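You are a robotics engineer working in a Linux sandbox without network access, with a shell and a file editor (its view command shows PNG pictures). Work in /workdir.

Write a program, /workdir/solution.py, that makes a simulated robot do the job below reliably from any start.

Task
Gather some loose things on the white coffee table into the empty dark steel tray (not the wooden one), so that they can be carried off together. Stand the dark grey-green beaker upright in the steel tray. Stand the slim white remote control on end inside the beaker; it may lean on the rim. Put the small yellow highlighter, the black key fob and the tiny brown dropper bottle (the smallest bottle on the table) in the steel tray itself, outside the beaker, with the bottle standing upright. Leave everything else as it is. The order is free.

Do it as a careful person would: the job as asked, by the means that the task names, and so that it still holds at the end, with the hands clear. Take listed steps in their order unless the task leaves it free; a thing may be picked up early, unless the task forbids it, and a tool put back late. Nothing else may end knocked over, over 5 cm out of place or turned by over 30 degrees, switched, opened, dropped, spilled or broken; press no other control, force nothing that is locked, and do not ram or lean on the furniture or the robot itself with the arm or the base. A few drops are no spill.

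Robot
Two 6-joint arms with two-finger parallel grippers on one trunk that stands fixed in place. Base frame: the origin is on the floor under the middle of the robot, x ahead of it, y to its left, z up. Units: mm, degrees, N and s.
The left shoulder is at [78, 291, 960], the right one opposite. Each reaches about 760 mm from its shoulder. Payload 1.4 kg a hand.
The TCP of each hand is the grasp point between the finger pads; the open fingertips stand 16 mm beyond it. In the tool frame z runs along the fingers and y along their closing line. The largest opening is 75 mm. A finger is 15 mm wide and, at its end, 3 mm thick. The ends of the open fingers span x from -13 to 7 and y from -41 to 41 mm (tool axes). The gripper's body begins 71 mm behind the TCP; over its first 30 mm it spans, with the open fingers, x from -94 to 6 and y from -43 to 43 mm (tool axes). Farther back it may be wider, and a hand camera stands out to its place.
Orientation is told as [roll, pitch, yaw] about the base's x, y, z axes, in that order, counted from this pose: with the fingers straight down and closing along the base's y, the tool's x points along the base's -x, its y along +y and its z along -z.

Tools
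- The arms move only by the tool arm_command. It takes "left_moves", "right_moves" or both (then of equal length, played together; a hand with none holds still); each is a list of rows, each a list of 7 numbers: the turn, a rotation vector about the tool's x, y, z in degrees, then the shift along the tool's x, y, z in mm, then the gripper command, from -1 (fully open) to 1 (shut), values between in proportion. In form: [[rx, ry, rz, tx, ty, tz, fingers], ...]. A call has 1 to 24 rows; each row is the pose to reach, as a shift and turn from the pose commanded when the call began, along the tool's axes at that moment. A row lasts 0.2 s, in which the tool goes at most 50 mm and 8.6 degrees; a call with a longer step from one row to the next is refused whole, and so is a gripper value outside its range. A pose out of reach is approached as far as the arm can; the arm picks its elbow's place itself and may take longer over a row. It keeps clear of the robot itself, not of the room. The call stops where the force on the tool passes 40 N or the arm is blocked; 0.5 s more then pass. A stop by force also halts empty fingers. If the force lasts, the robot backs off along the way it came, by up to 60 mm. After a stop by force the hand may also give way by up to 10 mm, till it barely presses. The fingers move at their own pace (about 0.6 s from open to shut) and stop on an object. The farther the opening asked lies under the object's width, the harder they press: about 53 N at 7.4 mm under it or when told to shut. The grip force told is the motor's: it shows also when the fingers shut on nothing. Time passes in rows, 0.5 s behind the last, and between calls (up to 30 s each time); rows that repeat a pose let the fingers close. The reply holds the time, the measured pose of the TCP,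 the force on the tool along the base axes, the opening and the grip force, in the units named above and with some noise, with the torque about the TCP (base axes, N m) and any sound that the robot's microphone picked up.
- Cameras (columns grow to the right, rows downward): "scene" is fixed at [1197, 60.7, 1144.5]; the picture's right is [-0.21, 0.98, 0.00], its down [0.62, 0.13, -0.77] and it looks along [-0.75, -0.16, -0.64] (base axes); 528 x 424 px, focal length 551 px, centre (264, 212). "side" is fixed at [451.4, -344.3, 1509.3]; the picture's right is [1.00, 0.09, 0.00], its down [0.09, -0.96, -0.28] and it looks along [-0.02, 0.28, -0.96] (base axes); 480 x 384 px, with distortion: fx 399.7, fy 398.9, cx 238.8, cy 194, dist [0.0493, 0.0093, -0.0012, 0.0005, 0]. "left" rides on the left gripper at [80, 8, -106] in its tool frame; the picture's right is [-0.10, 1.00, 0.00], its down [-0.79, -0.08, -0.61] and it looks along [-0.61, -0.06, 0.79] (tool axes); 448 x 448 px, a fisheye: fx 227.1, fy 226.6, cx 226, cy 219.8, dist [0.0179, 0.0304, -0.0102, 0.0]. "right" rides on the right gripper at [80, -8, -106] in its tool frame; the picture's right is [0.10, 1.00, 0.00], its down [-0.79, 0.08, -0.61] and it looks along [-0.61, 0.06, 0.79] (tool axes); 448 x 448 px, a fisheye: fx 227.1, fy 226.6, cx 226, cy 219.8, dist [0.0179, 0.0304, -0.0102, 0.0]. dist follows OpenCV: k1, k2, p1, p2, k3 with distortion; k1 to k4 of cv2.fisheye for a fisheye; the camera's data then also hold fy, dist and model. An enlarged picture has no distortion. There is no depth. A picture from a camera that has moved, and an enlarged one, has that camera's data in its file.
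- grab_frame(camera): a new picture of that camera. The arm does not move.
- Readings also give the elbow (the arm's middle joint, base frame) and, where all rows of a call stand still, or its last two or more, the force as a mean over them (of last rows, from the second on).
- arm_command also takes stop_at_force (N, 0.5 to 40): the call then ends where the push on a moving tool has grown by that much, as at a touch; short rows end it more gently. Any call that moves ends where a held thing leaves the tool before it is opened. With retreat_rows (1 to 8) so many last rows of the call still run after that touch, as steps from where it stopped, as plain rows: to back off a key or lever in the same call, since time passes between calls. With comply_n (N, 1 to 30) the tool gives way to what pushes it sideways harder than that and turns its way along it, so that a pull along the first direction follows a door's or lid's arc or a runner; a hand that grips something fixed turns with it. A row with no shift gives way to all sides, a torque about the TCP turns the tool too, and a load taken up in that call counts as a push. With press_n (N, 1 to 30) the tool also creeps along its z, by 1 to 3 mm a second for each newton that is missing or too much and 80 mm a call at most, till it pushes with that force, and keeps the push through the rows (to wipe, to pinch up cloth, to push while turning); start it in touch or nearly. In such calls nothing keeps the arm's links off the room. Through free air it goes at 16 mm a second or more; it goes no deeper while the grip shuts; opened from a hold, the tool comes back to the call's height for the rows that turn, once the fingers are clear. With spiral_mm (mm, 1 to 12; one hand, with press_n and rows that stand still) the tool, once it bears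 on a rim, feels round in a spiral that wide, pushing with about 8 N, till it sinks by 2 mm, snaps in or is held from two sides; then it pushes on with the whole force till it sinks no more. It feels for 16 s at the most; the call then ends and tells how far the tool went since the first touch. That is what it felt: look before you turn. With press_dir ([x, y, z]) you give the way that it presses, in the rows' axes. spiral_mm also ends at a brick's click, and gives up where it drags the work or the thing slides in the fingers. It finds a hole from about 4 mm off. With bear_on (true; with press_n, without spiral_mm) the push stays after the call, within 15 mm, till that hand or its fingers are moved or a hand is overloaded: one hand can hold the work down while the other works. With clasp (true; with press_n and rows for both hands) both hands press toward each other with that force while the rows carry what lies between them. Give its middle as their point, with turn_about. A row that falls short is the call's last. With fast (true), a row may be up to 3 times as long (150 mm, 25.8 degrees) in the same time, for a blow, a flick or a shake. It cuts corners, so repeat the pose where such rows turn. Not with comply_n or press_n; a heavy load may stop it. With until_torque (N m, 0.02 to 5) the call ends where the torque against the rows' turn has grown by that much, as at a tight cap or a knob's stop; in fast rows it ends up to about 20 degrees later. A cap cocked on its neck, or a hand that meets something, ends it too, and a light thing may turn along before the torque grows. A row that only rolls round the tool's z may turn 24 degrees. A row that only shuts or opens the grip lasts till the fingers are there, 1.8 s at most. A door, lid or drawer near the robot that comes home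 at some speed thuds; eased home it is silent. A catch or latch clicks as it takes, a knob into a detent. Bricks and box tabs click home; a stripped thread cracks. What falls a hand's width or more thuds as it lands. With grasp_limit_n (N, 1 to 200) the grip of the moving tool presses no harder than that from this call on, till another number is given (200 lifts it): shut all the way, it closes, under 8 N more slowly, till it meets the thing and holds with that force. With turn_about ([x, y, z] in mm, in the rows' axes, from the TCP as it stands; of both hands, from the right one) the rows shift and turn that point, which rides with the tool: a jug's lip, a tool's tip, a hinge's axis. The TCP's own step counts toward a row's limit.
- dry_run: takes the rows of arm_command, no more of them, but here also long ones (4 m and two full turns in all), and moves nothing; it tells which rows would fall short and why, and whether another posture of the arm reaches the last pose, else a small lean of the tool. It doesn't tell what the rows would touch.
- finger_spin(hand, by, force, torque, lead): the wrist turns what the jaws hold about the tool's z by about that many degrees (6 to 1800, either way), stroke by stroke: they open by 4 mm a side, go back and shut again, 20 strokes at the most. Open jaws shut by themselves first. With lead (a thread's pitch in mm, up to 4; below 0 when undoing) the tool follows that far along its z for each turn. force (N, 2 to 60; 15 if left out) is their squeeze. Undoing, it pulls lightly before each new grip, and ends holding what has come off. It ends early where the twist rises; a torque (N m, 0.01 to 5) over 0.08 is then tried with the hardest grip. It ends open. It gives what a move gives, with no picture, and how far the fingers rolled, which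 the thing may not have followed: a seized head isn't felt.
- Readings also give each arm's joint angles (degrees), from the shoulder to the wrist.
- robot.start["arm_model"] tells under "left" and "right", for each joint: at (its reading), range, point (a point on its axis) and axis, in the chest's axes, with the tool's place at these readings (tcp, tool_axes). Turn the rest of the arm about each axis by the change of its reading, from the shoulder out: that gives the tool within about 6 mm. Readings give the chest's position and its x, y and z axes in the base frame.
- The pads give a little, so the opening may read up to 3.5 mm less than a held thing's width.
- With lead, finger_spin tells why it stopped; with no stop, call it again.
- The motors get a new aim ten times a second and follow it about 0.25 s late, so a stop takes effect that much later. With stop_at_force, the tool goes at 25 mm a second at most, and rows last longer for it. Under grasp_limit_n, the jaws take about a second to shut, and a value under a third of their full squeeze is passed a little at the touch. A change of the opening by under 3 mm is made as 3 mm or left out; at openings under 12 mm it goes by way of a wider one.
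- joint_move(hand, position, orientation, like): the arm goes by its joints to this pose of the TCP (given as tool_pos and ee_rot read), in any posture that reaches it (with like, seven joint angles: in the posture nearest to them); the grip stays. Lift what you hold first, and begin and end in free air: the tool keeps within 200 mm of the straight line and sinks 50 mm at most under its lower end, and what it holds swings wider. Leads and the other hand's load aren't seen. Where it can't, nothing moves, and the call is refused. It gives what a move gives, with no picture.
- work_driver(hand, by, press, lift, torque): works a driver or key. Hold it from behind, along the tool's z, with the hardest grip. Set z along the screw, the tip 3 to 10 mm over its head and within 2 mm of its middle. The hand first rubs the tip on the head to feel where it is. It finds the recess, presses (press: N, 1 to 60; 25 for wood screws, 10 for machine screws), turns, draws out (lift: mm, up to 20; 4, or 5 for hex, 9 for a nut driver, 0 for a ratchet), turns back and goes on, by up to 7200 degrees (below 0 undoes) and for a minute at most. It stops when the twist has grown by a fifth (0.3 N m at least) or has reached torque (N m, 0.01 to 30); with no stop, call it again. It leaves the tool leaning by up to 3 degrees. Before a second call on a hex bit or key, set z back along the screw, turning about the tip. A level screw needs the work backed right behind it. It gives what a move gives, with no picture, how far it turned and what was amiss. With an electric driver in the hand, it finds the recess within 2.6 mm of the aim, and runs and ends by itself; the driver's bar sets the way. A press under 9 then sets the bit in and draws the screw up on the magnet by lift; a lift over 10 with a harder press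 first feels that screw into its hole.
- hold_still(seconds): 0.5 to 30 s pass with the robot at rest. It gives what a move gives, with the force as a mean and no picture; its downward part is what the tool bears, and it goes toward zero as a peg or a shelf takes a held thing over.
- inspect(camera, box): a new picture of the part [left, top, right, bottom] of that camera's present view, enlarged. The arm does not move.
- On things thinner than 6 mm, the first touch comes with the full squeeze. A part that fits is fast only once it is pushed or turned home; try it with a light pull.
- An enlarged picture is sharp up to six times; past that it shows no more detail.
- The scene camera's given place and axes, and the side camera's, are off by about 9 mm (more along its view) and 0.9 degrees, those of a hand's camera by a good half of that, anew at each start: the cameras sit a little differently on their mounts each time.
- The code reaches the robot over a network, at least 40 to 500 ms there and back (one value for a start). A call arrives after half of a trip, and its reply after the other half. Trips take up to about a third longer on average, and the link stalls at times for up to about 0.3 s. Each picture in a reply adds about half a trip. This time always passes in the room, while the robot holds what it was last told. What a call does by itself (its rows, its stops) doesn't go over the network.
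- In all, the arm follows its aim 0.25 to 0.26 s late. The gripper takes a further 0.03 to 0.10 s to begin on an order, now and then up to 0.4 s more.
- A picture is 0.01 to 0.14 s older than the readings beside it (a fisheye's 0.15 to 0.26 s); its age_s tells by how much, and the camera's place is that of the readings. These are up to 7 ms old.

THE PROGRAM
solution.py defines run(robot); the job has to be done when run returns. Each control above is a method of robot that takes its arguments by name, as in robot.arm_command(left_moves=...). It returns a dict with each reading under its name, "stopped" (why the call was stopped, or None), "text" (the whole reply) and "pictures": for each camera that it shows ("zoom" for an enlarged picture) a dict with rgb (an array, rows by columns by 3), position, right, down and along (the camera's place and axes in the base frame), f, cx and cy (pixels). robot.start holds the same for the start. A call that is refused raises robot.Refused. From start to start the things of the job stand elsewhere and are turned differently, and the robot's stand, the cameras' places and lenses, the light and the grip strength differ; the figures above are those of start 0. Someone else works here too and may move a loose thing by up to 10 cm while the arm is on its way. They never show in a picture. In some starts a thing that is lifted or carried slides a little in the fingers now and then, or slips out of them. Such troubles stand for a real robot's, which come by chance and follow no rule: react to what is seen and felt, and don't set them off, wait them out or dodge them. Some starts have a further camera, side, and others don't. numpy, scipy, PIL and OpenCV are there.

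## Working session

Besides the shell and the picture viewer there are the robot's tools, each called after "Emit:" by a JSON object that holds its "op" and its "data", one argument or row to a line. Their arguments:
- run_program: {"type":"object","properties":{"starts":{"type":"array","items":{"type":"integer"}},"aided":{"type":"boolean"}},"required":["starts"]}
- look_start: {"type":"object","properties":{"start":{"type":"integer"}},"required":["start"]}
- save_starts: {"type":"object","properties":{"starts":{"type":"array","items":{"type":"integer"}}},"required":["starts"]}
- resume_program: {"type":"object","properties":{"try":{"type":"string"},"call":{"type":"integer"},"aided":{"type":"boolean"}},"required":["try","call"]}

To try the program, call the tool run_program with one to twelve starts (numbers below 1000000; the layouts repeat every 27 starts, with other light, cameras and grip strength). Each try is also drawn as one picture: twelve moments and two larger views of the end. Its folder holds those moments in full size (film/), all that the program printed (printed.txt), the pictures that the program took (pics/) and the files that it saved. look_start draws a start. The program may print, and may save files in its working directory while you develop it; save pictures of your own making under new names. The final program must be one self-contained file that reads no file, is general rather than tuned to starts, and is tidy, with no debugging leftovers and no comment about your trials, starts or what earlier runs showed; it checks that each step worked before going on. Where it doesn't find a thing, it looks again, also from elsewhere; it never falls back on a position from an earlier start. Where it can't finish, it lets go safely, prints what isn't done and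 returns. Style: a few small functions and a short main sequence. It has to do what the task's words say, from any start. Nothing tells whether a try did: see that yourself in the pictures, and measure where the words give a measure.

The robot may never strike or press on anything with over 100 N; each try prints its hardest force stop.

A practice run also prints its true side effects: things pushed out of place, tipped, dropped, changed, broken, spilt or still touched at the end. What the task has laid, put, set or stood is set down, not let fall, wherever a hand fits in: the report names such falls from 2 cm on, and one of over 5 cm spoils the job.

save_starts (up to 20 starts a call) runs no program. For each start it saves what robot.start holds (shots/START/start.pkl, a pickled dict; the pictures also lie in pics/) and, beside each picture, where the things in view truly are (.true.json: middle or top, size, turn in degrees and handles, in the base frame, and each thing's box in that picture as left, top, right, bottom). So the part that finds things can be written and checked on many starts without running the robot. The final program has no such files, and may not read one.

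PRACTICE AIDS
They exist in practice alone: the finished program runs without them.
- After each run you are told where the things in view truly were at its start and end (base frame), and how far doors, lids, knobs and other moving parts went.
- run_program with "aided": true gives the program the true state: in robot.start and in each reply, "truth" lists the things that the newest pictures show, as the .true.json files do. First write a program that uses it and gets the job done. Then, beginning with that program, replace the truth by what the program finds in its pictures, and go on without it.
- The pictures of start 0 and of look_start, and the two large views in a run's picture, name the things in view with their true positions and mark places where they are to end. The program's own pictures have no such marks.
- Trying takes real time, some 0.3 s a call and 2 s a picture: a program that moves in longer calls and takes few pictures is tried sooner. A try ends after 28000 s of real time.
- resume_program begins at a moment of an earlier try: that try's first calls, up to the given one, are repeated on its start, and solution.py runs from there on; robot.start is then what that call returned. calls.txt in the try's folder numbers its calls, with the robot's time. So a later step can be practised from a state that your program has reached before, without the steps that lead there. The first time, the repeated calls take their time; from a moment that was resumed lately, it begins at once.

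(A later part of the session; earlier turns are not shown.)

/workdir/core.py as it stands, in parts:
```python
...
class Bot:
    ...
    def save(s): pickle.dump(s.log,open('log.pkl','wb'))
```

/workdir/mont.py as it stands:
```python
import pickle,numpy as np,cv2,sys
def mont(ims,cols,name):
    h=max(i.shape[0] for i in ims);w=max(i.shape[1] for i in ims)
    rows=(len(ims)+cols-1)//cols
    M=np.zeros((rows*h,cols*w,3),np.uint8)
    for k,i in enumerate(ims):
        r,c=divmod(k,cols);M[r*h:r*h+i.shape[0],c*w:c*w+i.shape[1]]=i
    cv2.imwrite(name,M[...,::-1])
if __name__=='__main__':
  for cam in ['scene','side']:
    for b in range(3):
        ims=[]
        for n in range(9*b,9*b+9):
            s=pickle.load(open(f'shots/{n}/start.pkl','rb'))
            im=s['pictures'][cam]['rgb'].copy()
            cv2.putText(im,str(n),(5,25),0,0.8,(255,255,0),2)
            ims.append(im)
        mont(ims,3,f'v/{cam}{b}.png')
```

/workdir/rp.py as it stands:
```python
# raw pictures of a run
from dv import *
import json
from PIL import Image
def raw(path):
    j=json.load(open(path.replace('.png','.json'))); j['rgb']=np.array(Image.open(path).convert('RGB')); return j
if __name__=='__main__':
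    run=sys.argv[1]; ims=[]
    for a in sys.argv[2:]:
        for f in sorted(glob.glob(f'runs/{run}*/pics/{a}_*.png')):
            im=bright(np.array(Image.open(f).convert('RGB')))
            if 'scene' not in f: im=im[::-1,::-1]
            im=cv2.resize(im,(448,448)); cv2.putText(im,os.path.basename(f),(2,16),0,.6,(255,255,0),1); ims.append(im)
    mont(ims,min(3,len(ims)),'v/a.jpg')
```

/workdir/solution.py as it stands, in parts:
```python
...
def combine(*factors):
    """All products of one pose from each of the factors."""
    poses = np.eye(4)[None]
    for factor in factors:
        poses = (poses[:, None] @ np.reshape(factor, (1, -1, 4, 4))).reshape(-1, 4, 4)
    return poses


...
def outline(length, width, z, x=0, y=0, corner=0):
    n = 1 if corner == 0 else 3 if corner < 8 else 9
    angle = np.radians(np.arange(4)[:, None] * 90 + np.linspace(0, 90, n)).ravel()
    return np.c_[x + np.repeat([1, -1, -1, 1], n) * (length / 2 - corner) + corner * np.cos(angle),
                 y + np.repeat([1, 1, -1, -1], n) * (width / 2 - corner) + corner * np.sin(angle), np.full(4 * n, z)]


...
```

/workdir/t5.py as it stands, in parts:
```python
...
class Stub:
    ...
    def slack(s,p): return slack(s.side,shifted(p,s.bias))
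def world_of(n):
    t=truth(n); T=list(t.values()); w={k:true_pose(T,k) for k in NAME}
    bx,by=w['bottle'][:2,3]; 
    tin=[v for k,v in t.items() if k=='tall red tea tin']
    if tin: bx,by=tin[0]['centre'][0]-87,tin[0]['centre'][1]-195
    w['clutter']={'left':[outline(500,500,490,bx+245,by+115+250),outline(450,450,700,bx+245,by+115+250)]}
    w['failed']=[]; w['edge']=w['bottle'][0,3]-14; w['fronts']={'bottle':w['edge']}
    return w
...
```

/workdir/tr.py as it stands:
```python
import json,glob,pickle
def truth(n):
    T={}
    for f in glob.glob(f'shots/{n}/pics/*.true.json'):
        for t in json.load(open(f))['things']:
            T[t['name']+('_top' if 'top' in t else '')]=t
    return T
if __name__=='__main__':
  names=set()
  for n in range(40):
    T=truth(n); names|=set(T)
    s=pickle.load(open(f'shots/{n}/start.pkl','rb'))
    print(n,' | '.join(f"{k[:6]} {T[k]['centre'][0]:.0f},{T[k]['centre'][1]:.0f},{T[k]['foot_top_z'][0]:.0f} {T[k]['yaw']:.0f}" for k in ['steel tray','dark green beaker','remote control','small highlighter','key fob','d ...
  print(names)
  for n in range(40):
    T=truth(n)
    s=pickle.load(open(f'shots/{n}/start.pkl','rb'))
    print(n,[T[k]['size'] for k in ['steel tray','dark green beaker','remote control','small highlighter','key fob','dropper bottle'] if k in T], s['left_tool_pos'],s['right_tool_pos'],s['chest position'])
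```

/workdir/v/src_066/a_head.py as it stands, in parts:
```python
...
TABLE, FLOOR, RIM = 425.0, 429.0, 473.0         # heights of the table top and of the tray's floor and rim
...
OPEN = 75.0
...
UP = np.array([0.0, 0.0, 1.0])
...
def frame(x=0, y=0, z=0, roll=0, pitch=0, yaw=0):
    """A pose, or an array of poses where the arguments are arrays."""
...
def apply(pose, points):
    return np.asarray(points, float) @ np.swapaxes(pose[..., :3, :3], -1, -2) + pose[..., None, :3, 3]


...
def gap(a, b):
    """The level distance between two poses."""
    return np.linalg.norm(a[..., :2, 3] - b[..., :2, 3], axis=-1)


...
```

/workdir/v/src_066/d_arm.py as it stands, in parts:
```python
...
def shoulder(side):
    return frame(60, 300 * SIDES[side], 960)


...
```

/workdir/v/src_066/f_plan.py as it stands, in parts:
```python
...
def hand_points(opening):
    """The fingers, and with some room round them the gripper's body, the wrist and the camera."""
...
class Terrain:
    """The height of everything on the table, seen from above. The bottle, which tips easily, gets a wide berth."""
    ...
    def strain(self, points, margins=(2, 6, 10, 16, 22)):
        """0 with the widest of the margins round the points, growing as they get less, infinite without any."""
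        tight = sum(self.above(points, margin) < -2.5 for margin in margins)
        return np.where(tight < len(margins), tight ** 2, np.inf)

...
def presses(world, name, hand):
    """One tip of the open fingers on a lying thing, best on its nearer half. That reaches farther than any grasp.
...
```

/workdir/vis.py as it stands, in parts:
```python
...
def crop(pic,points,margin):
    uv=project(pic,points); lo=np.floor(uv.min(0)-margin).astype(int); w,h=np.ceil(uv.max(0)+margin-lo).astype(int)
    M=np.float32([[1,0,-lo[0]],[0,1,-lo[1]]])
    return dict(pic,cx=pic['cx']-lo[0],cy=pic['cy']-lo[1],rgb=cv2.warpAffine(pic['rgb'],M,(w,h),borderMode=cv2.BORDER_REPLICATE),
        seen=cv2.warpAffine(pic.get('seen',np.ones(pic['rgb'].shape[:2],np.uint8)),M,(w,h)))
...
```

```bash
cd /workdir && cmp solution.py v/solution_066.py && echo same; echo; cat mk.py; ls; ls src 2>/dev/null; cat build.sh; ls runs/068_start725/pics | wc -l; head -5 runs/068_start725/calls.txt | cut -c1-300
```

```text
same

# mk.py RUN:id ... -> v/a.jpg (raw pictures, 320 px, 4 a row)
from PIL import Image, ImageDraw
import numpy as np, glob, sys
W=320; A=sys.argv[1:]; m=Image.new('RGB',(4*W,(len(A)+3)//4*W))
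for k,a in enumerate(A):
    r,i=a.split(':'); f=glob.glob(f'/workdir/runs/{r}/pics/{i}_*.png')[0]
    x=np.array(Image.open(f).convert('RGB')).astype(float); x=(255*(x/max(np.percentile(x,99),1)).clip(0,1)**.7).astype(np.uint8)
    im=Image.fromarray(x if 'scene' in f else x[::-1,::-1]).resize((W,W),Image.LANCZOS)
    ImageDraw.Draw(im).text((4,4),r[-3:]+' '+f.split('/')[-1],fill=(255,255,0)); m.paste(im,(k%4*W,k//4*W))
m.save('/workdir/v/a.jpg',quality=88)
__pycache__
build.sh
core.py
dev.py
dv.py
ed.py
far.py
gt.py
lg.sh
mk.py
mont.py
osc.py
p2.py
p3.py
p4.py
p5.py
pics
probe.py
r1.py
rp.py
rq.py
runs
sh.py
shots
solution.py
src
start0
t1.py
t10.py
t11.py
t12.py
t13.py
t14.py
t15.py
t16.py
t17.py
t18.py
t19.py
t2.py
t20.py
t21.py
t22.py
t23.py
t24.py
t25.py
t26.py
t27.py
t28.py
t29.py
t3.py
t30.py
t31.py
t32.py
t33.py
t34.py
t35.py
t36.py
t37.py
t38.py
t39.py
t4.py
t40.py
t41.py
t42.py
t43.py
t5.py
t50.py
t51.py
t52.py
t53.py
t5_out.txt
t6.py
t7.py
t8.py
t9.py
t_vis.py
top.py
tr.py
use.sh
v
vis.py
x1.py
a_head.py
b_models.py
c_vision.py
d_arm.py
e_hand.py
f_plan.py
g_see.py
h_act.py
i_main.py
#!/bin/bash
# concatenates the parts into one file (default solution.py)
python3 - "$1" <<'PY'
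import glob,sys
parts=[open(f).read().strip('\n') for f in sorted(glob.glob('/workdir/src/[a-y]_*.py'))]
open(sys.argv[1] or '/workdir/solution.py','w').write('\n\n\n'.join(parts)+'\n')
PY
176
1 0.1 s grab_frame
2 2.5 s hold_still
3 2.7 s inspect
4 5.6 s hold_still
5 5.8 s inspect
```

View /workdir/runs/068_start725/film.png

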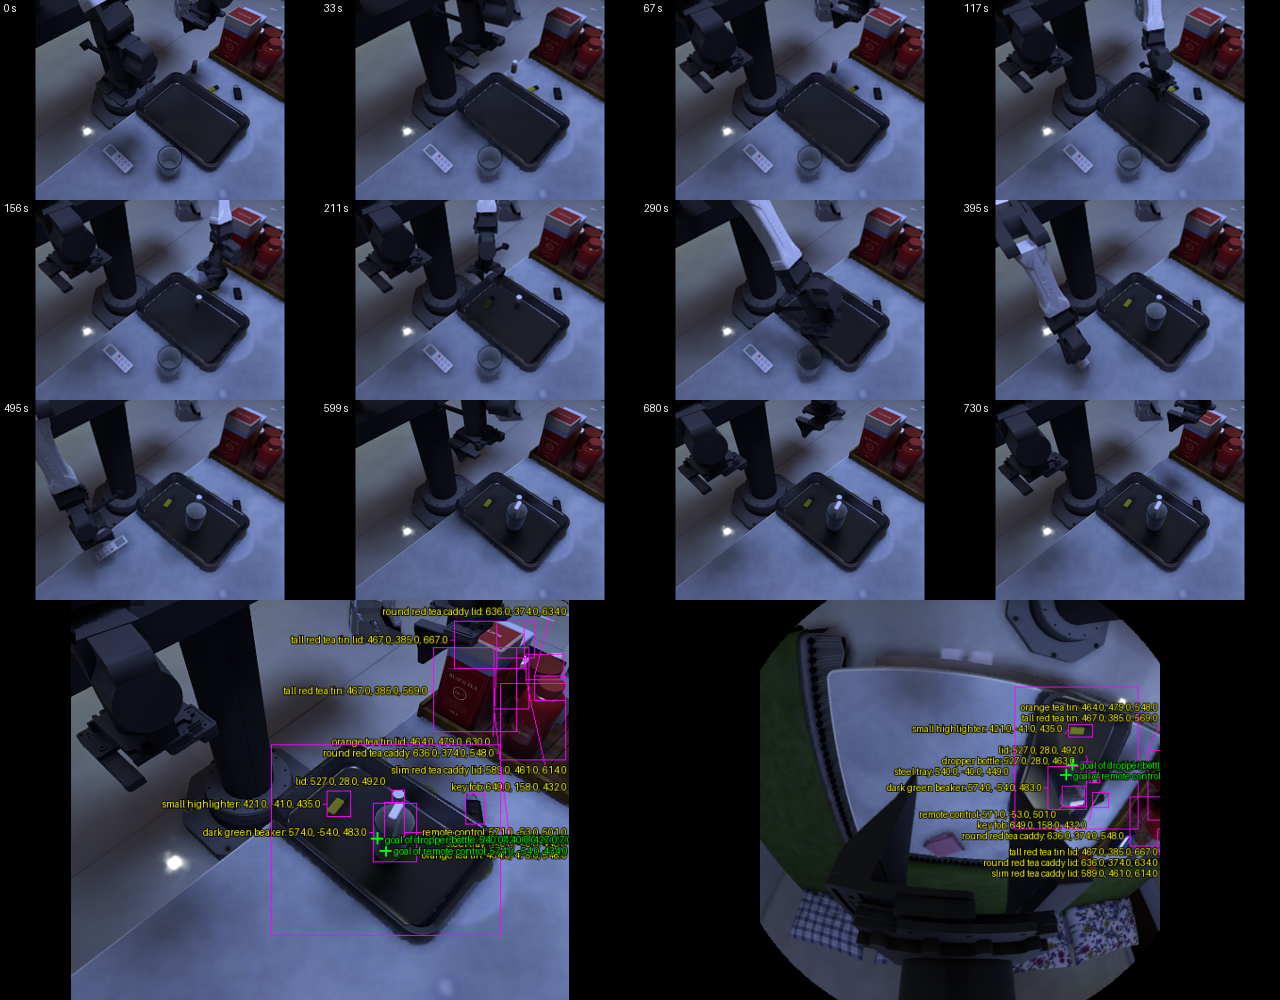

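```bash
cd /workdir; awk '$2>200 && $2<300' runs/068_start725/calls.txt | grep -v arm_command | cut -c1-120; ls runs/068_start725/pics | grep png | tr '\n' ' '; echo; cat t52.py; cat t53.py
```

```text
158 206.0 s hold_still
159 206.2 s inspect
165 217.7 s hold_still
166 217.9 s inspect
188 244.2 s hold_still
189 244.4 s inspect
195 252.9 s hold_still
196 253.1 s grab_frame
197 257.7 s grab_frame
198 262.3 s hold_still
199 262.5 s inspect
200 264.6 s hold_still
201 264.7 s inspect
202 266.6 s hold_still
203 266.8 s inspect
213 284.7 s hold_still
214 284.9 s inspect
000_left.png 000_right.png 000_scene.png 000_side.png 001_scene.png 003_zoom.png 006_zoom.png 020_right.png 021_scene.png 023_zoom.png 026_zoom.png 029_zoom.png 046_left.png 047_scene.png 049_zoom.png 052_zoom.png 055_zoom.png 064_zoom.png 074_zoom.png 092_zoom.png 099_scene.png 101_zoom.png 127_zoom.png 137_zoom.png 159_zoom.png 166_scene.png 168_zoom.png 185_zoom.png 193_zoom.png 218_zoom.png 226_left.png 227_scene.png 229_zoom.png 231_zoom.png 233_zoom.png 245_zoom.png 264_zoom.png 271_scene.png 273_zoom.png 299_zoom.png 310_zoom.png 333_zoom.png 345_right.png 346_scene.png 348_zoom.png 350_zoom.png 352_zoom.png 354_zoom.png 361_zoom.png 385_zoom.png 390_scene.png 392_zoom.png 413_zoom.png 420_zoom.png 436_zoom.png 442_zoom.png 444_zoom.png 452_zoom.png 454_zoom.png 498_right.png 499_scene.png 501_zoom.png 503_zoom.png 505_zoom.png 507_zoom.png 509_zoom.png 511_zoom.png 513_zoom.png 518_right.png 519_scene.png 521_zoom.png 523_zoom.png 525_zoom.png 527_zoom.png 529_zoom.png 531_zoom.png 533_zoom.png 535_zoom.png 537_zoom.png 548_left.png 549_scene.png 551_zoom.png 553_zoom.png 566_right.png 567_scene.png 577_left.png 578_scene.png 580_zoom.png 
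# displaced flat things: is there a plan?  t52.py N
from dv import *
from t5 import Stub, world_of
from multiprocessing import Pool
cv2.setNumThreads(1)
def make(n):
    rng=np.random.default_rng(n); w=world_of(n%27); name=('highlighter','fob')[n//27%2]
    a,b=w['clutter']['left']; w['clutter']['left']=[a+[-5,8,-12],b+[-2,11,0]]
    wood=w['clutter']['left'][0]; y0=wood[:,1].min()+12; x0=wood[:,0].min()
    true={**w,'clutter':{'left':[outline(500,500,490,x0+250,y0+250)]}}
    T=Terrain(true,name)
    for _ in range(200):
        a,r=rng.uniform(0,7),rng.uniform(40,100); p=spun(shifted(w[name],[r*np.cos(a),r*np.sin(a),0]),rng.uniform(0,360))
        pts=apply(p,thing_points(name))
        if T.above(pts,4)>-2.5 and pts[:,0].min()>w['edge']-5 and not in_tray(w,p) and gap(p,shoulder('left'))<570 and (n<1000 or pts[:,1].max()>y0-45): break
    else: return None,name,0
    w[name]=p; return w,name,pts[:,1].max()-y0
def one(n):
    w,name,near=make(n)
    if w is None: return None
    p0=w[name]; hands=[Stub('left'),Stub('right')]; s=''
    for i in range(12):
        if all(finished(w,k) for k in SMALL): break
        p=next_plan(w,hands)
        if not p: break
        w[p.name]=p.goal; s+=f"{p.hand.side[0].upper()}{p.name[:3]}:{p.places.__name__[:4]}({p.cost:.0f}) "
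    return n,name,all(finished(w,k) for k in SMALL),gap(p0,shoulder('left')),near,heading(p0),s
if __name__=='__main__':
    ns=range(int(sys.argv[1]),int(sys.argv[2]))
    R=[r for r in Pool(os.cpu_count()).map(one,ns,1) if r]
    pickle.dump(R,open('v/t52.pkl','wb'))
    far=[r for r in R if not r[2] and r[3]>590]
    print(len(R),'ok',sum(r[2] for r in R),'too far',len(far))
    for r in R:
        if not r[2] and r[3]<=590: print(r[0],r[1][:4],f'r{r[3]:.0f} wood{r[4]:.0f} yaw{r[5]:.0f}',r[6][:80])
# near edge of the wooden tray as found, counted from the tall tin's middle
from dv import *
from rp import raw
from t5 import world_of
from multiprocessing import Pool
cv2.setNumThreads(1)
def one(d):
    n=int(d.split('start')[1]); w=world_of(n%27); wood=w['clutter']['left'][0]; ty=wood[:,1].min()+80; tx=wood[:,0].min()+92
    f=[f for f in sorted(glob.glob(d+'/pics/*_left.png')) if '/000_' not in f][0]
    pic=picture(raw(f)); s,seen=find_tray(pic,4); pic=pic._replace(pose=w['tray']@inv(seen)@pic.pose); eye=pic.pose[:3,3]
    e=find_clutter(pic,w,1)[0]; out=[]
    for z in (463,425):
        q=eye[:2]+(e[:,:2]-eye[:2])*(eye[2]-z)/(eye[2]-463)
        m=np.zeros((1200,1200),np.uint8); cv2.fillConvexPoly(m,cv2.convexHull(q.astype(np.int32)),1)
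        out+=[np.argmax(m[:,int(tx+dx)])-ty for dx in (-50,50,150)]+[q[:,0].min()-tx]
    return n,out
if __name__=='__main__':
    R=Pool(2).map(one,sorted(glob.glob('runs/05[789]_start*')+glob.glob('runs/042_start*')),1)
    A=np.array([r[1] for r in R]); print('min',A.min(0),'\nmed',np.median(A,0),'\nmax',A.max(0),'\nsd',A.std(0))
    print(np.sort(A[:,4]).round(),np.sort(A[:,6]).round())
```

```bash
cd /workdir && python3 mk.py 068_start725:166 068_start725:185 068_start725:193 068_start725:218 068_start725:226 068_start725:227 068_start725:231 068_start725:233 && cat t5.py dv.py rp.py far.py use.sh && cat dev.py
```

```text
from dv import *
from tr import truth
class Stub:
    def __init__(s,side): s.side=side; s.pose=frame(450,150*SIDES[side],800); s.bias=np.zeros(3); s.load=None; s.camera=Picture(frame(-80,8*SIDES[side],106),0,0)
    shoulder=property(lambda s: shifted(shoulder(s.side),-s.bias))
    def slack(s,p): return slack(s.side,shifted(p,s.bias))
def world_of(n):
    t=truth(n); T=list(t.values()); w={k:true_pose(T,k) for k in NAME}
    bx,by=w['bottle'][:2,3]; 
    tin=[v for k,v in t.items() if k=='tall red tea tin']
    if tin: bx,by=tin[0]['centre'][0]-87,tin[0]['centre'][1]-195
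    w['clutter']={'left':[outline(500,500,490,bx+245,by+115+250),outline(450,450,700,bx+245,by+115+250)]}
    w['failed']=[]; w['edge']=w['bottle'][0,3]-14; w['fronts']={'bottle':w['edge']}
    return w
if __name__=='__main__':
  for a in sys.argv[1:]:
    n=int(a); w=world_of(n%27); s=f'{n}: '; t0=time.time(); hands=[Stub('left'),Stub('right')]
    rng=np.random.default_rng(n+1)
    if n>=27:
        for h in hands: h.bias=np.random.default_rng(n).normal(0,7,3)
    for i in range(14):
        p=next_plan(w,hands)
        if not p: break
        w[p.name]=p.goal
        if n>=27:
            w[p.name]=spun(shifted(p.goal,rng.normal(0,3,3)*[1,1,0]),rng.normal(0,20 if p.holds is presses else 3))
        s+=f"{p.hand.side[0].upper()}{p.name[:3]}:{p.places.__name__[:4]}({p.cost:.0f}) "
    print(s,'OK' if all(finished(w,k) for k in SIZE) else 'FAIL',round(time.time()-t0),flush=True)
# dev helpers: loads the src parts into this namespace
import glob,pickle,time,sys,os
for _f in sorted(glob.glob('/workdir/src/[a-y]_*.py')): exec(compile(open(_f).read(),_f,'exec'))
from mont import mont
np.set_printoptions(precision=1,suppress=True,linewidth=200)
NAME={'remote':'remote control','fob':'key fob','highlighter':'small highlighter','bottle':'dropper bottle','beaker':'dark green beaker','tray':'steel tray'}
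def true_pose(T,k):
    t=[t for t in T if t['name']==NAME[k] and 'centre' in t][0]
    if k=='tray': return frame(*t['centre'][:2],RIM,yaw=(t['yaw']+180)%180-90)
    P=frame(*t['centre'][:2],t['foot_top_z'][0]+SIZE[k][2]/2,yaw=t['yaw'] if k not in('bottle','beaker') else 0)
    return P@frame(-12) if k=='fob' else P
def bright(im): return (255*(im/255)**.6).astype(np.uint8)
def overlay(pic,model,T,im,col=(255,0,0)):
    for pts0,c,marks in model:
        for pts in [pts0]+[f[0] for f in marks]:
            cv2.polylines(im,[cv2.convexHull((project(pic,apply(T,pts)).clip(-1e4,1e4)*16).astype(np.int32))],True,col,1,cv2.LINE_AA,4)
def hand_of(r,h): return frame(*r[h+'_tool_pos'],*r[h+'_ee_rot'])
def pics(pat):
    for f in sorted(glob.glob(pat)):
        last={}
        for tag,r in pickle.load(open(f,'rb')):
            last={**last,**r}
            if tag!='start':
                for c,p in r.get('pictures',{}).items(): yield f.split('/')[1],tag,picture(p),last
def numbers(pose):
    """The inverse of frame()."""
    r = pose[:3, :3]
    angles = np.arctan2([r[2, 1], -r[2, 0], r[1, 0]], [r[2, 2], np.hypot(r[0, 0], r[1, 0]), r[0, 0]])
    return np.r_[pose[:3, 3], np.degrees(angles)]


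# raw pictures of a run
from dv import *
import json
from PIL import Image
def raw(path):
    j=json.load(open(path.replace('.png','.json'))); j['rgb']=np.array(Image.open(path).convert('RGB')); return j
if __name__=='__main__':
    run=sys.argv[1]; ims=[]
    for a in sys.argv[2:]:
        for f in sorted(glob.glob(f'runs/{run}*/pics/{a}_*.png')):
            im=bright(np.array(Image.open(f).convert('RGB')))
            if 'scene' not in f: im=im[::-1,::-1]
            im=cv2.resize(im,(448,448)); cv2.putText(im,os.path.basename(f),(2,16),0,.6,(255,255,0),1); ims.append(im)
    mont(ims,min(3,len(ims)),'v/a.jpg')
# dev: forces presses on the far end
from dev import *
import dev
@wrap(None,'presses')
def _(f,world,name,hand):
    p,c=f(world,name,hand); c[:len(c)//2]=np.inf; return p,c
@wrap(None,'next_plan')
def _(f,world,hands):
    done=S.setdefault('done',[])
    if not finished(world,'bottle'): return f(world,hands)
    hand=[h for h in hands if h.side=='left'][0]
    for name in ('highlighter','fob'):
        while done.count(name)<2 and name in world:
            done.append(name); p=choose(world,name,hand,G['presses'],nearer_places)
            if p: return p
    raise SystemError('done')
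#!/bin/bash
# makes solution.py a stub for a dev module
printf "import sys; sys.path.insert(0,'/workdir')\nfrom ${1:-dev} import run\n" > /workdir/solution.py
# dev wrapper: logs the program's steps to out.txt, pictures to log.pkl / sheet*.jpg
from dv import *
import dv, traceback
G=vars(dv); LOG=[]; IMS=[]; S={}
def P(*a): print(*a,file=S['f'],flush=True)
def N(p): return '['+' '.join(f'{v:.0f}' for v in numbers(p))+']'
def V(v): return '['+' '.join(f'{x:.1f}' for x in v)+']'
def wrap(owner,name):
    def deco(fn):
        get=(lambda:G[name]) if owner is None else (lambda:getattr(owner,name)); orig=get()
        new=lambda *a,**k: fn(orig,*a,**k)
        if owner is None: G[name]=new
        else: setattr(owner,name,new)
    return deco
class Spy:
    def __init__(s,r): s.r=r; s.start=r.start; s.Refused=r.Refused; s.n=0; s.truth=r.start.get('truth')
    def __getattr__(s,k):
        def call(**kw):
            s.n+=1; t0=time.time(); x=getattr(s.r,k)(**kw); S['T'][k]=S['T'].get(k,0)+time.time()-t0
            if s.n>S['max']: raise SystemError('too long')
            if x.get('truth'): s.truth=x['truth']
            t=x.get('text','')
            for l in t.split('\n'):
                if any(w in l.lower() for w in('sound','heard','thud','fell short','left the')): P('   !!',s.n,l[:200])
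            for l in t.split('\n'):
                if 'out of reach' in l:
                    fr=sys._getframe(1); who=[]
                    while fr:
                        if '/src/' in fr.f_code.co_filename: who.append(fr.f_code.co_name+':'+str(fr.f_lineno))
                        fr=fr.f_back
                    P('   SHORT',s.n,len(list(kw.values())[0]),'rows',l.split('can: ')[-1][:110].replace('(1 is at the shoulder)',''),*who[2:5])
            if x.get('stopped'): P('   !! stopped',s.n,x['stopped'])
            return x
        return call
def tru(name):
    try:
        t=[t for t in S['r'].truth if t['name']==NAME[name] and 'centre' in t][0]
        return f"true {t['centre']} y{t['yaw']:.0f} h{t['foot_top_z'][1]-t['foot_top_z'][0]:.0f}"
    except Exception: return ''
def show(pic,model,pose,txt):
    im=(bright(pic.rgb)*(.6+.4*pic.seen[...,None])).astype(np.uint8); overlay(pic,model,pose,im)
    im=cv2.resize(im[::-1,::-1],(224,224),interpolation=cv2.INTER_AREA); cv2.putText(im,f'{len(LOG)} {txt}',(2,14),0,.5,(255,255,0),1); IMS.append(im)
@wrap(Hand,'look')
def _(f,h,*a,**k):
    S['pic']=f(h,*a,**k); S['hp']=h.pose; S['h']=h; return S['pic']
def keep(kind,**k):
    LOG.append(dict(kind=kind,pic=tuple(S['pic']),hand=S['hp'],call=S['r'].n,truth=S['r'].truth,**k))
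@wrap(None,'match')
def _(f,pic,name,pose,doubt,play,shades,pivot=None):
    s,p=f(pic,name,pose,doubt,play,shades,pivot); who=sys._getframe(2).f_code.co_name
    if who=='sight': who=sys._getframe(3).f_code.co_name
    show(pic,MODEL[name],p,f'{who[:5]} {name[:3]} {s:.2f}'); h=S['h']
    if pivot is None: txt=f'{N(p)} d{V(np.r_[(p-pose)[:3,3],numbers(p@inv(pose))[3:]])}'
    else: txt=f'{N(p)} in{N(inv(pivot)@pose)}>{N(inv(pivot)@p)} op {h.opening:.1f}'
    P(f'  #{len(LOG)} c{S["r"].n} {who} {name[:4]} {s:.2f} {txt}',tru(name))
    keep(who,name=name,pose=pose,fit=p,score=s,shades=shades,doubt=doubt,play=play,opening=h.opening); return s,p
@wrap(None,'find_tray')
def _(f,pic,tilt=0):
    s,p=f(pic,tilt)
    if tilt: show(pic,MODEL['tray'],p,f'tray {s:.2f}'); P(f' #{len(LOG)} c{S["r"].n} tray {s:.2f} {N(p)}'); keep('tray',fit=p,score=s)
    else:
        S['afar']=f'afar {s:.2f} {N(at_height(pic,p,RIM))[:-1]}]'
        if sys._getframe(3).f_code.co_name=='put_down':
            S['pic']=pic; show(pic._replace(),MODEL['tray'],p,f'afar {s:.2f}'); P(f'  #{len(LOG)}',S['afar']); keep('afar',fit=p,score=s)
    return s,p
@wrap(None,'take_bearings')
def _(f,world,h,*a):
    p=f(world,h,*a); P('   ',h.side,S['afar'],'bias',V(h.bias),V(Rotation.from_matrix(h.tilt).as_rotvec(degrees=True)),tru('tray')); return p
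@wrap(None,'refine')
def _(f,*a,**k):
    S['last']=f(*a,**k); return S['last']
@wrap(None,'remote_in_beaker')
def _(f,world,h):
    p=f(world,h); s,e=S['last']; show(S['pic'],REMOTE_END,e,f'end {s:.2f}'); P(f'  #{len(LOG)} c{S["r"].n} remote end {s:.2f}',tru('remote')); keep('end',fit=e,score=s); return p
@wrap(None,'replan')
def _(f,world,p):
    q=f(world,p); H=q.end; P(f'   replan cost {q.cost:.0f} hand {N(H)} thing {N(H@inv(p.hand.pose)@world[p.name])} bias {V(p.hand.bias)}'); return q
@wrap(Hand,'send')
def _(f,h,steps):
    b=h.pose; f(h,steps); S.setdefault('tr',[]).append(f'{(h.pose-b)[2,3]:.0f}/{h.push:.0f}')
@wrap(None,'lower')
def _(f,h,goal,beyond,early=12):
    S['tr']=[]; t=f(h,goal,beyond,early); P(f'  c{S["r"].n} lower {N(goal)} off {V((numbers(h.pose)-numbers(goal))[:3])} {"touch" if t else "free"} slack {h.slack(h.pose):.0f}',*S['tr'][-8:])
    spy()
    if early>30 and S['r'].truth:
        S['r'].grab_frame(camera=h.side); P('     entry',tru('remote'),tru('beaker'))
    return t
def spy(name=None):
    if not S['r'].truth: return
    S['r'].grab_frame(camera='scene'); t=tru('tray')
    if t!=S.get('tray'): P('     TRAY',t)
    S['tray']=t
    if name: P('     now',tru(name))
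@wrap(None,'slide')
def _(f,world,p):
    S['tr']=[]
    try: f(world,p)
    finally: P('   slid',N(p.goal),*S['tr'][-2:]); spy(p.name)
@wrap(None,'lower')
def _(f,h,goal,beyond,early=12):
    t=f(h,goal,beyond,early); fr=sys._getframe(2)
    if fr.f_code.co_name=='slide':
        w,n=fr.f_locals['world'],fr.f_locals['name']; pic=h.look(surroundings(n,w[n],30),between=True); show(pic,MODEL[n],w[n],'touch'); P(f'  #{len(LOG)} touch',N(h.pose)); keep('touch')
    return t
@wrap(None,'recover')
def _(f,world,h):
    P('   recover at',N(h.pose),'opening',h.opening); spy(h.load); f(world,h); spy()
@wrap(None,'approach')
def _(f,world,p):
    P(f'c{S["r"].n} t{time.time()-S["t"]:.0f} PLAN {p.hand.side} {p.name} {p.places.__name__} cost {p.cost:.0f} from {N(world[p.name]@p.grasp)} to {N(p.end)}')
    return f(world,p)
@wrap(Hand,'calibrate')
def _(f,h):
    f(h); P(h.side,'mount',V(h.mount[:3,3]))
G['print']=lambda *a: (P('>>',*a),print(*a))
def run(robot,fn=None):
    S.update(T={},max=1300,f=open('out.txt','w'),r=Spy(robot),t=time.time()); LOG.clear(); IMS.clear()
    try: (fn or dv.run)(S['r'])
    except Exception: P(traceback.format_exc())
    P(f'end c{S["r"].n} t{time.time()-S["t"]:.0f} cpu{time.process_time():.0f}',{k:round(v) for k,v in S['T'].items()})
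    pickle.dump(LOG,open('log.pkl','wb'))
    for i in range(0,len(IMS),42): mont(IMS[i:i+42],7,f'sheet{i//42}.jpg')
```

View /workdir/v/a.jpg

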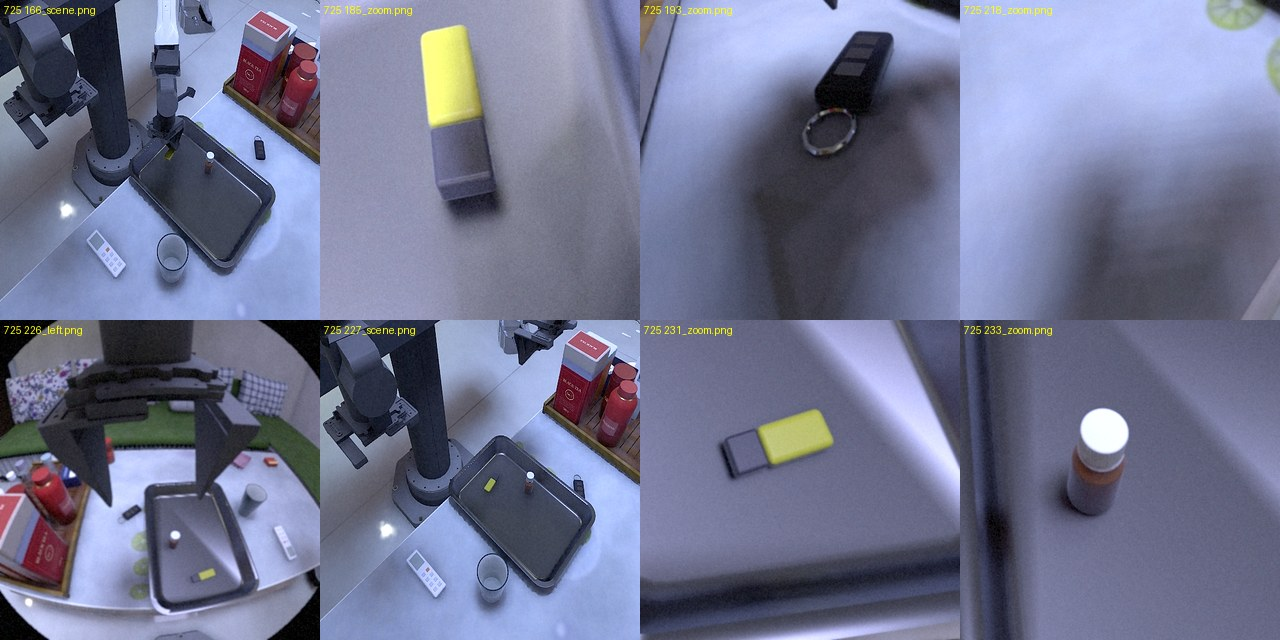

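```bash
cd /workdir && cat > t54.py <<'E'
from dv import *
from t5 import Stub, world_of
w=world_of(725%27); h=Stub('left')
w['fob']=frame(649,158,TABLE+7.5,yaw=128)@frame(-12)
print('fob',w['fob'][:3,3],'r',gap(w['fob'],shoulder('left')), 'right r',gap(w['fob'],shoulder('right')))
w['bottle']=frame(527,28,FLOOR+35.5); w['highlighter']=frame(421,-41,FLOOR+6,yaw=99)
T=Terrain(w,'fob'); pts=hand_points(OPEN)
P,c=presses(w,'fob',h); s=h.slack(P); st=T.strain(apply(P,pts)-12*UP)
print('best slack',s.max(),'n finite',np.isfinite(c).sum(),'clear',np.isfinite(st).sum(),'both',np.isfinite(c+st).sum())
print('best slack when clear',s[np.isfinite(st)].max())
ring=apply(w['fob'],[[47,0,0],[59,0,0],[34,0,0],[18,0,0]]); print(ring, np.hypot(ring[:,0]-60,ring[:,1]-300))
for n,f in ((722,(649,181,-33)),(717,(636,159,-86)),(724,(641,231,14)),(712,(618,161,169))):
    w=world_of(n%27); P,c=presses(w,'fob',h); s=h.slack(P); T=Terrain(w,'fob'); st=T.strain(apply(P,pts)-12*UP)
    print(n,w['fob'][:2,3],'r',gap(w['fob'],shoulder('left')).round(),'slack',s.max().round(1),s[np.isfinite(st)].max().round(1))
E
python3 t54.py
```

```text
fob [656.4 148.5 432.5] r 615.3190483509309 right r 746.2373458971069
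best slack -8.665651855243127 n finite 0 clear 382 both 0
best slack when clear -8.665651855243134
[[627.5 185.6 432.5]
 [620.1 195.  432.5]
 [635.5 175.3 432.5]
 [645.3 162.7 432.5]] [578.9 569.8 588.8 601.2]
722 [638.9 187.5] r 590.0 slack 4.4 3.8
717 [635.2 171. ] r 589.0 slack 1.0 1.0
724 [629.4 228.1] r 574.0 slack 8.4 8.0
712 [629.8 158.7] r 587.0 slack 5.6 5.6
```

```bash
cd /workdir && cat > t55.py <<'E'
# farthest fingertip reach from the left shoulder, by height, over all leans of the hand
from dv import *
tips=[frame(yaw=-s*np.arange(0,91,10))@frame(x,s*38.5,16) for s in(-1,1) for x in (7,-5)]
for z,what in ((440,'top of the fob'),(427,'its ring')):
    rs=[r for r in range(540,620) if slack('left',combine(frame(60+r,300,z,0,np.arange(-80,-19,2)),tips)).max()>=0]
    print(what,'z',z,'max r',max(rs))
P=frame(649,158,TABLE+7.5,yaw=128)@frame(-12)
top=apply(P,outline(68,31.5,7,corner=6)); print('nearest point of the fob body r',np.hypot(top[:,0]-60,top[:,1]-300).min().round())
c=apply(P,[[47,0,0]])[0]; print('ring middle r',np.hypot(c[0]-60,c[1]-300).round())
E
python3 t55.py
python3 -c "
import glob
from PIL import Image, ImageDraw
M=Image.new('RGB',(1500,400))
for i,s in enumerate((724,725,726)):
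    im=Image.open(sorted(glob.glob(f'runs/068_start{s}/film/*.png'))[-1]).convert('RGB').crop((70,0,570,400))
    ImageDraw.Draw(im).text((5,5),str(s),fill=(255,255,0)); M.paste(im,(500*i,0))
M.save('v/ends068.png')"
cmp solution.py runs/068_start726/solution.py && echo "solution.py is the file that was run"; grep -nE "open\(|pickle|truth|sys\.path|imwrite|\.save\(" solution.py
```

```text
top of the fob z 440 max r 584
its ring z 427 max r 568
nearest point of the fob body r 581.0
ring middle r 579.0
solution.py is the file that was run
```

View /workdir/v/ends068.png

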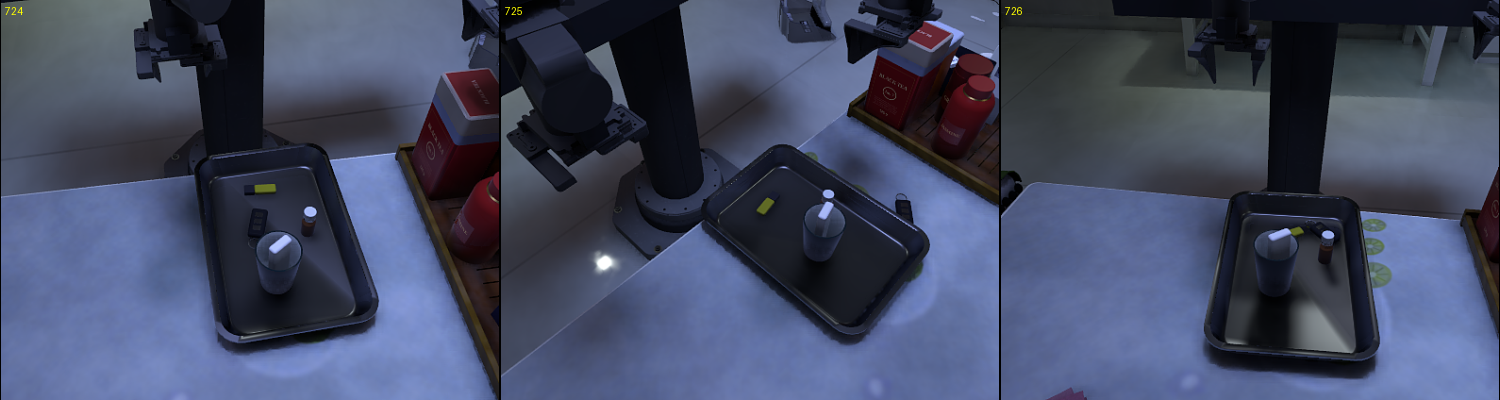

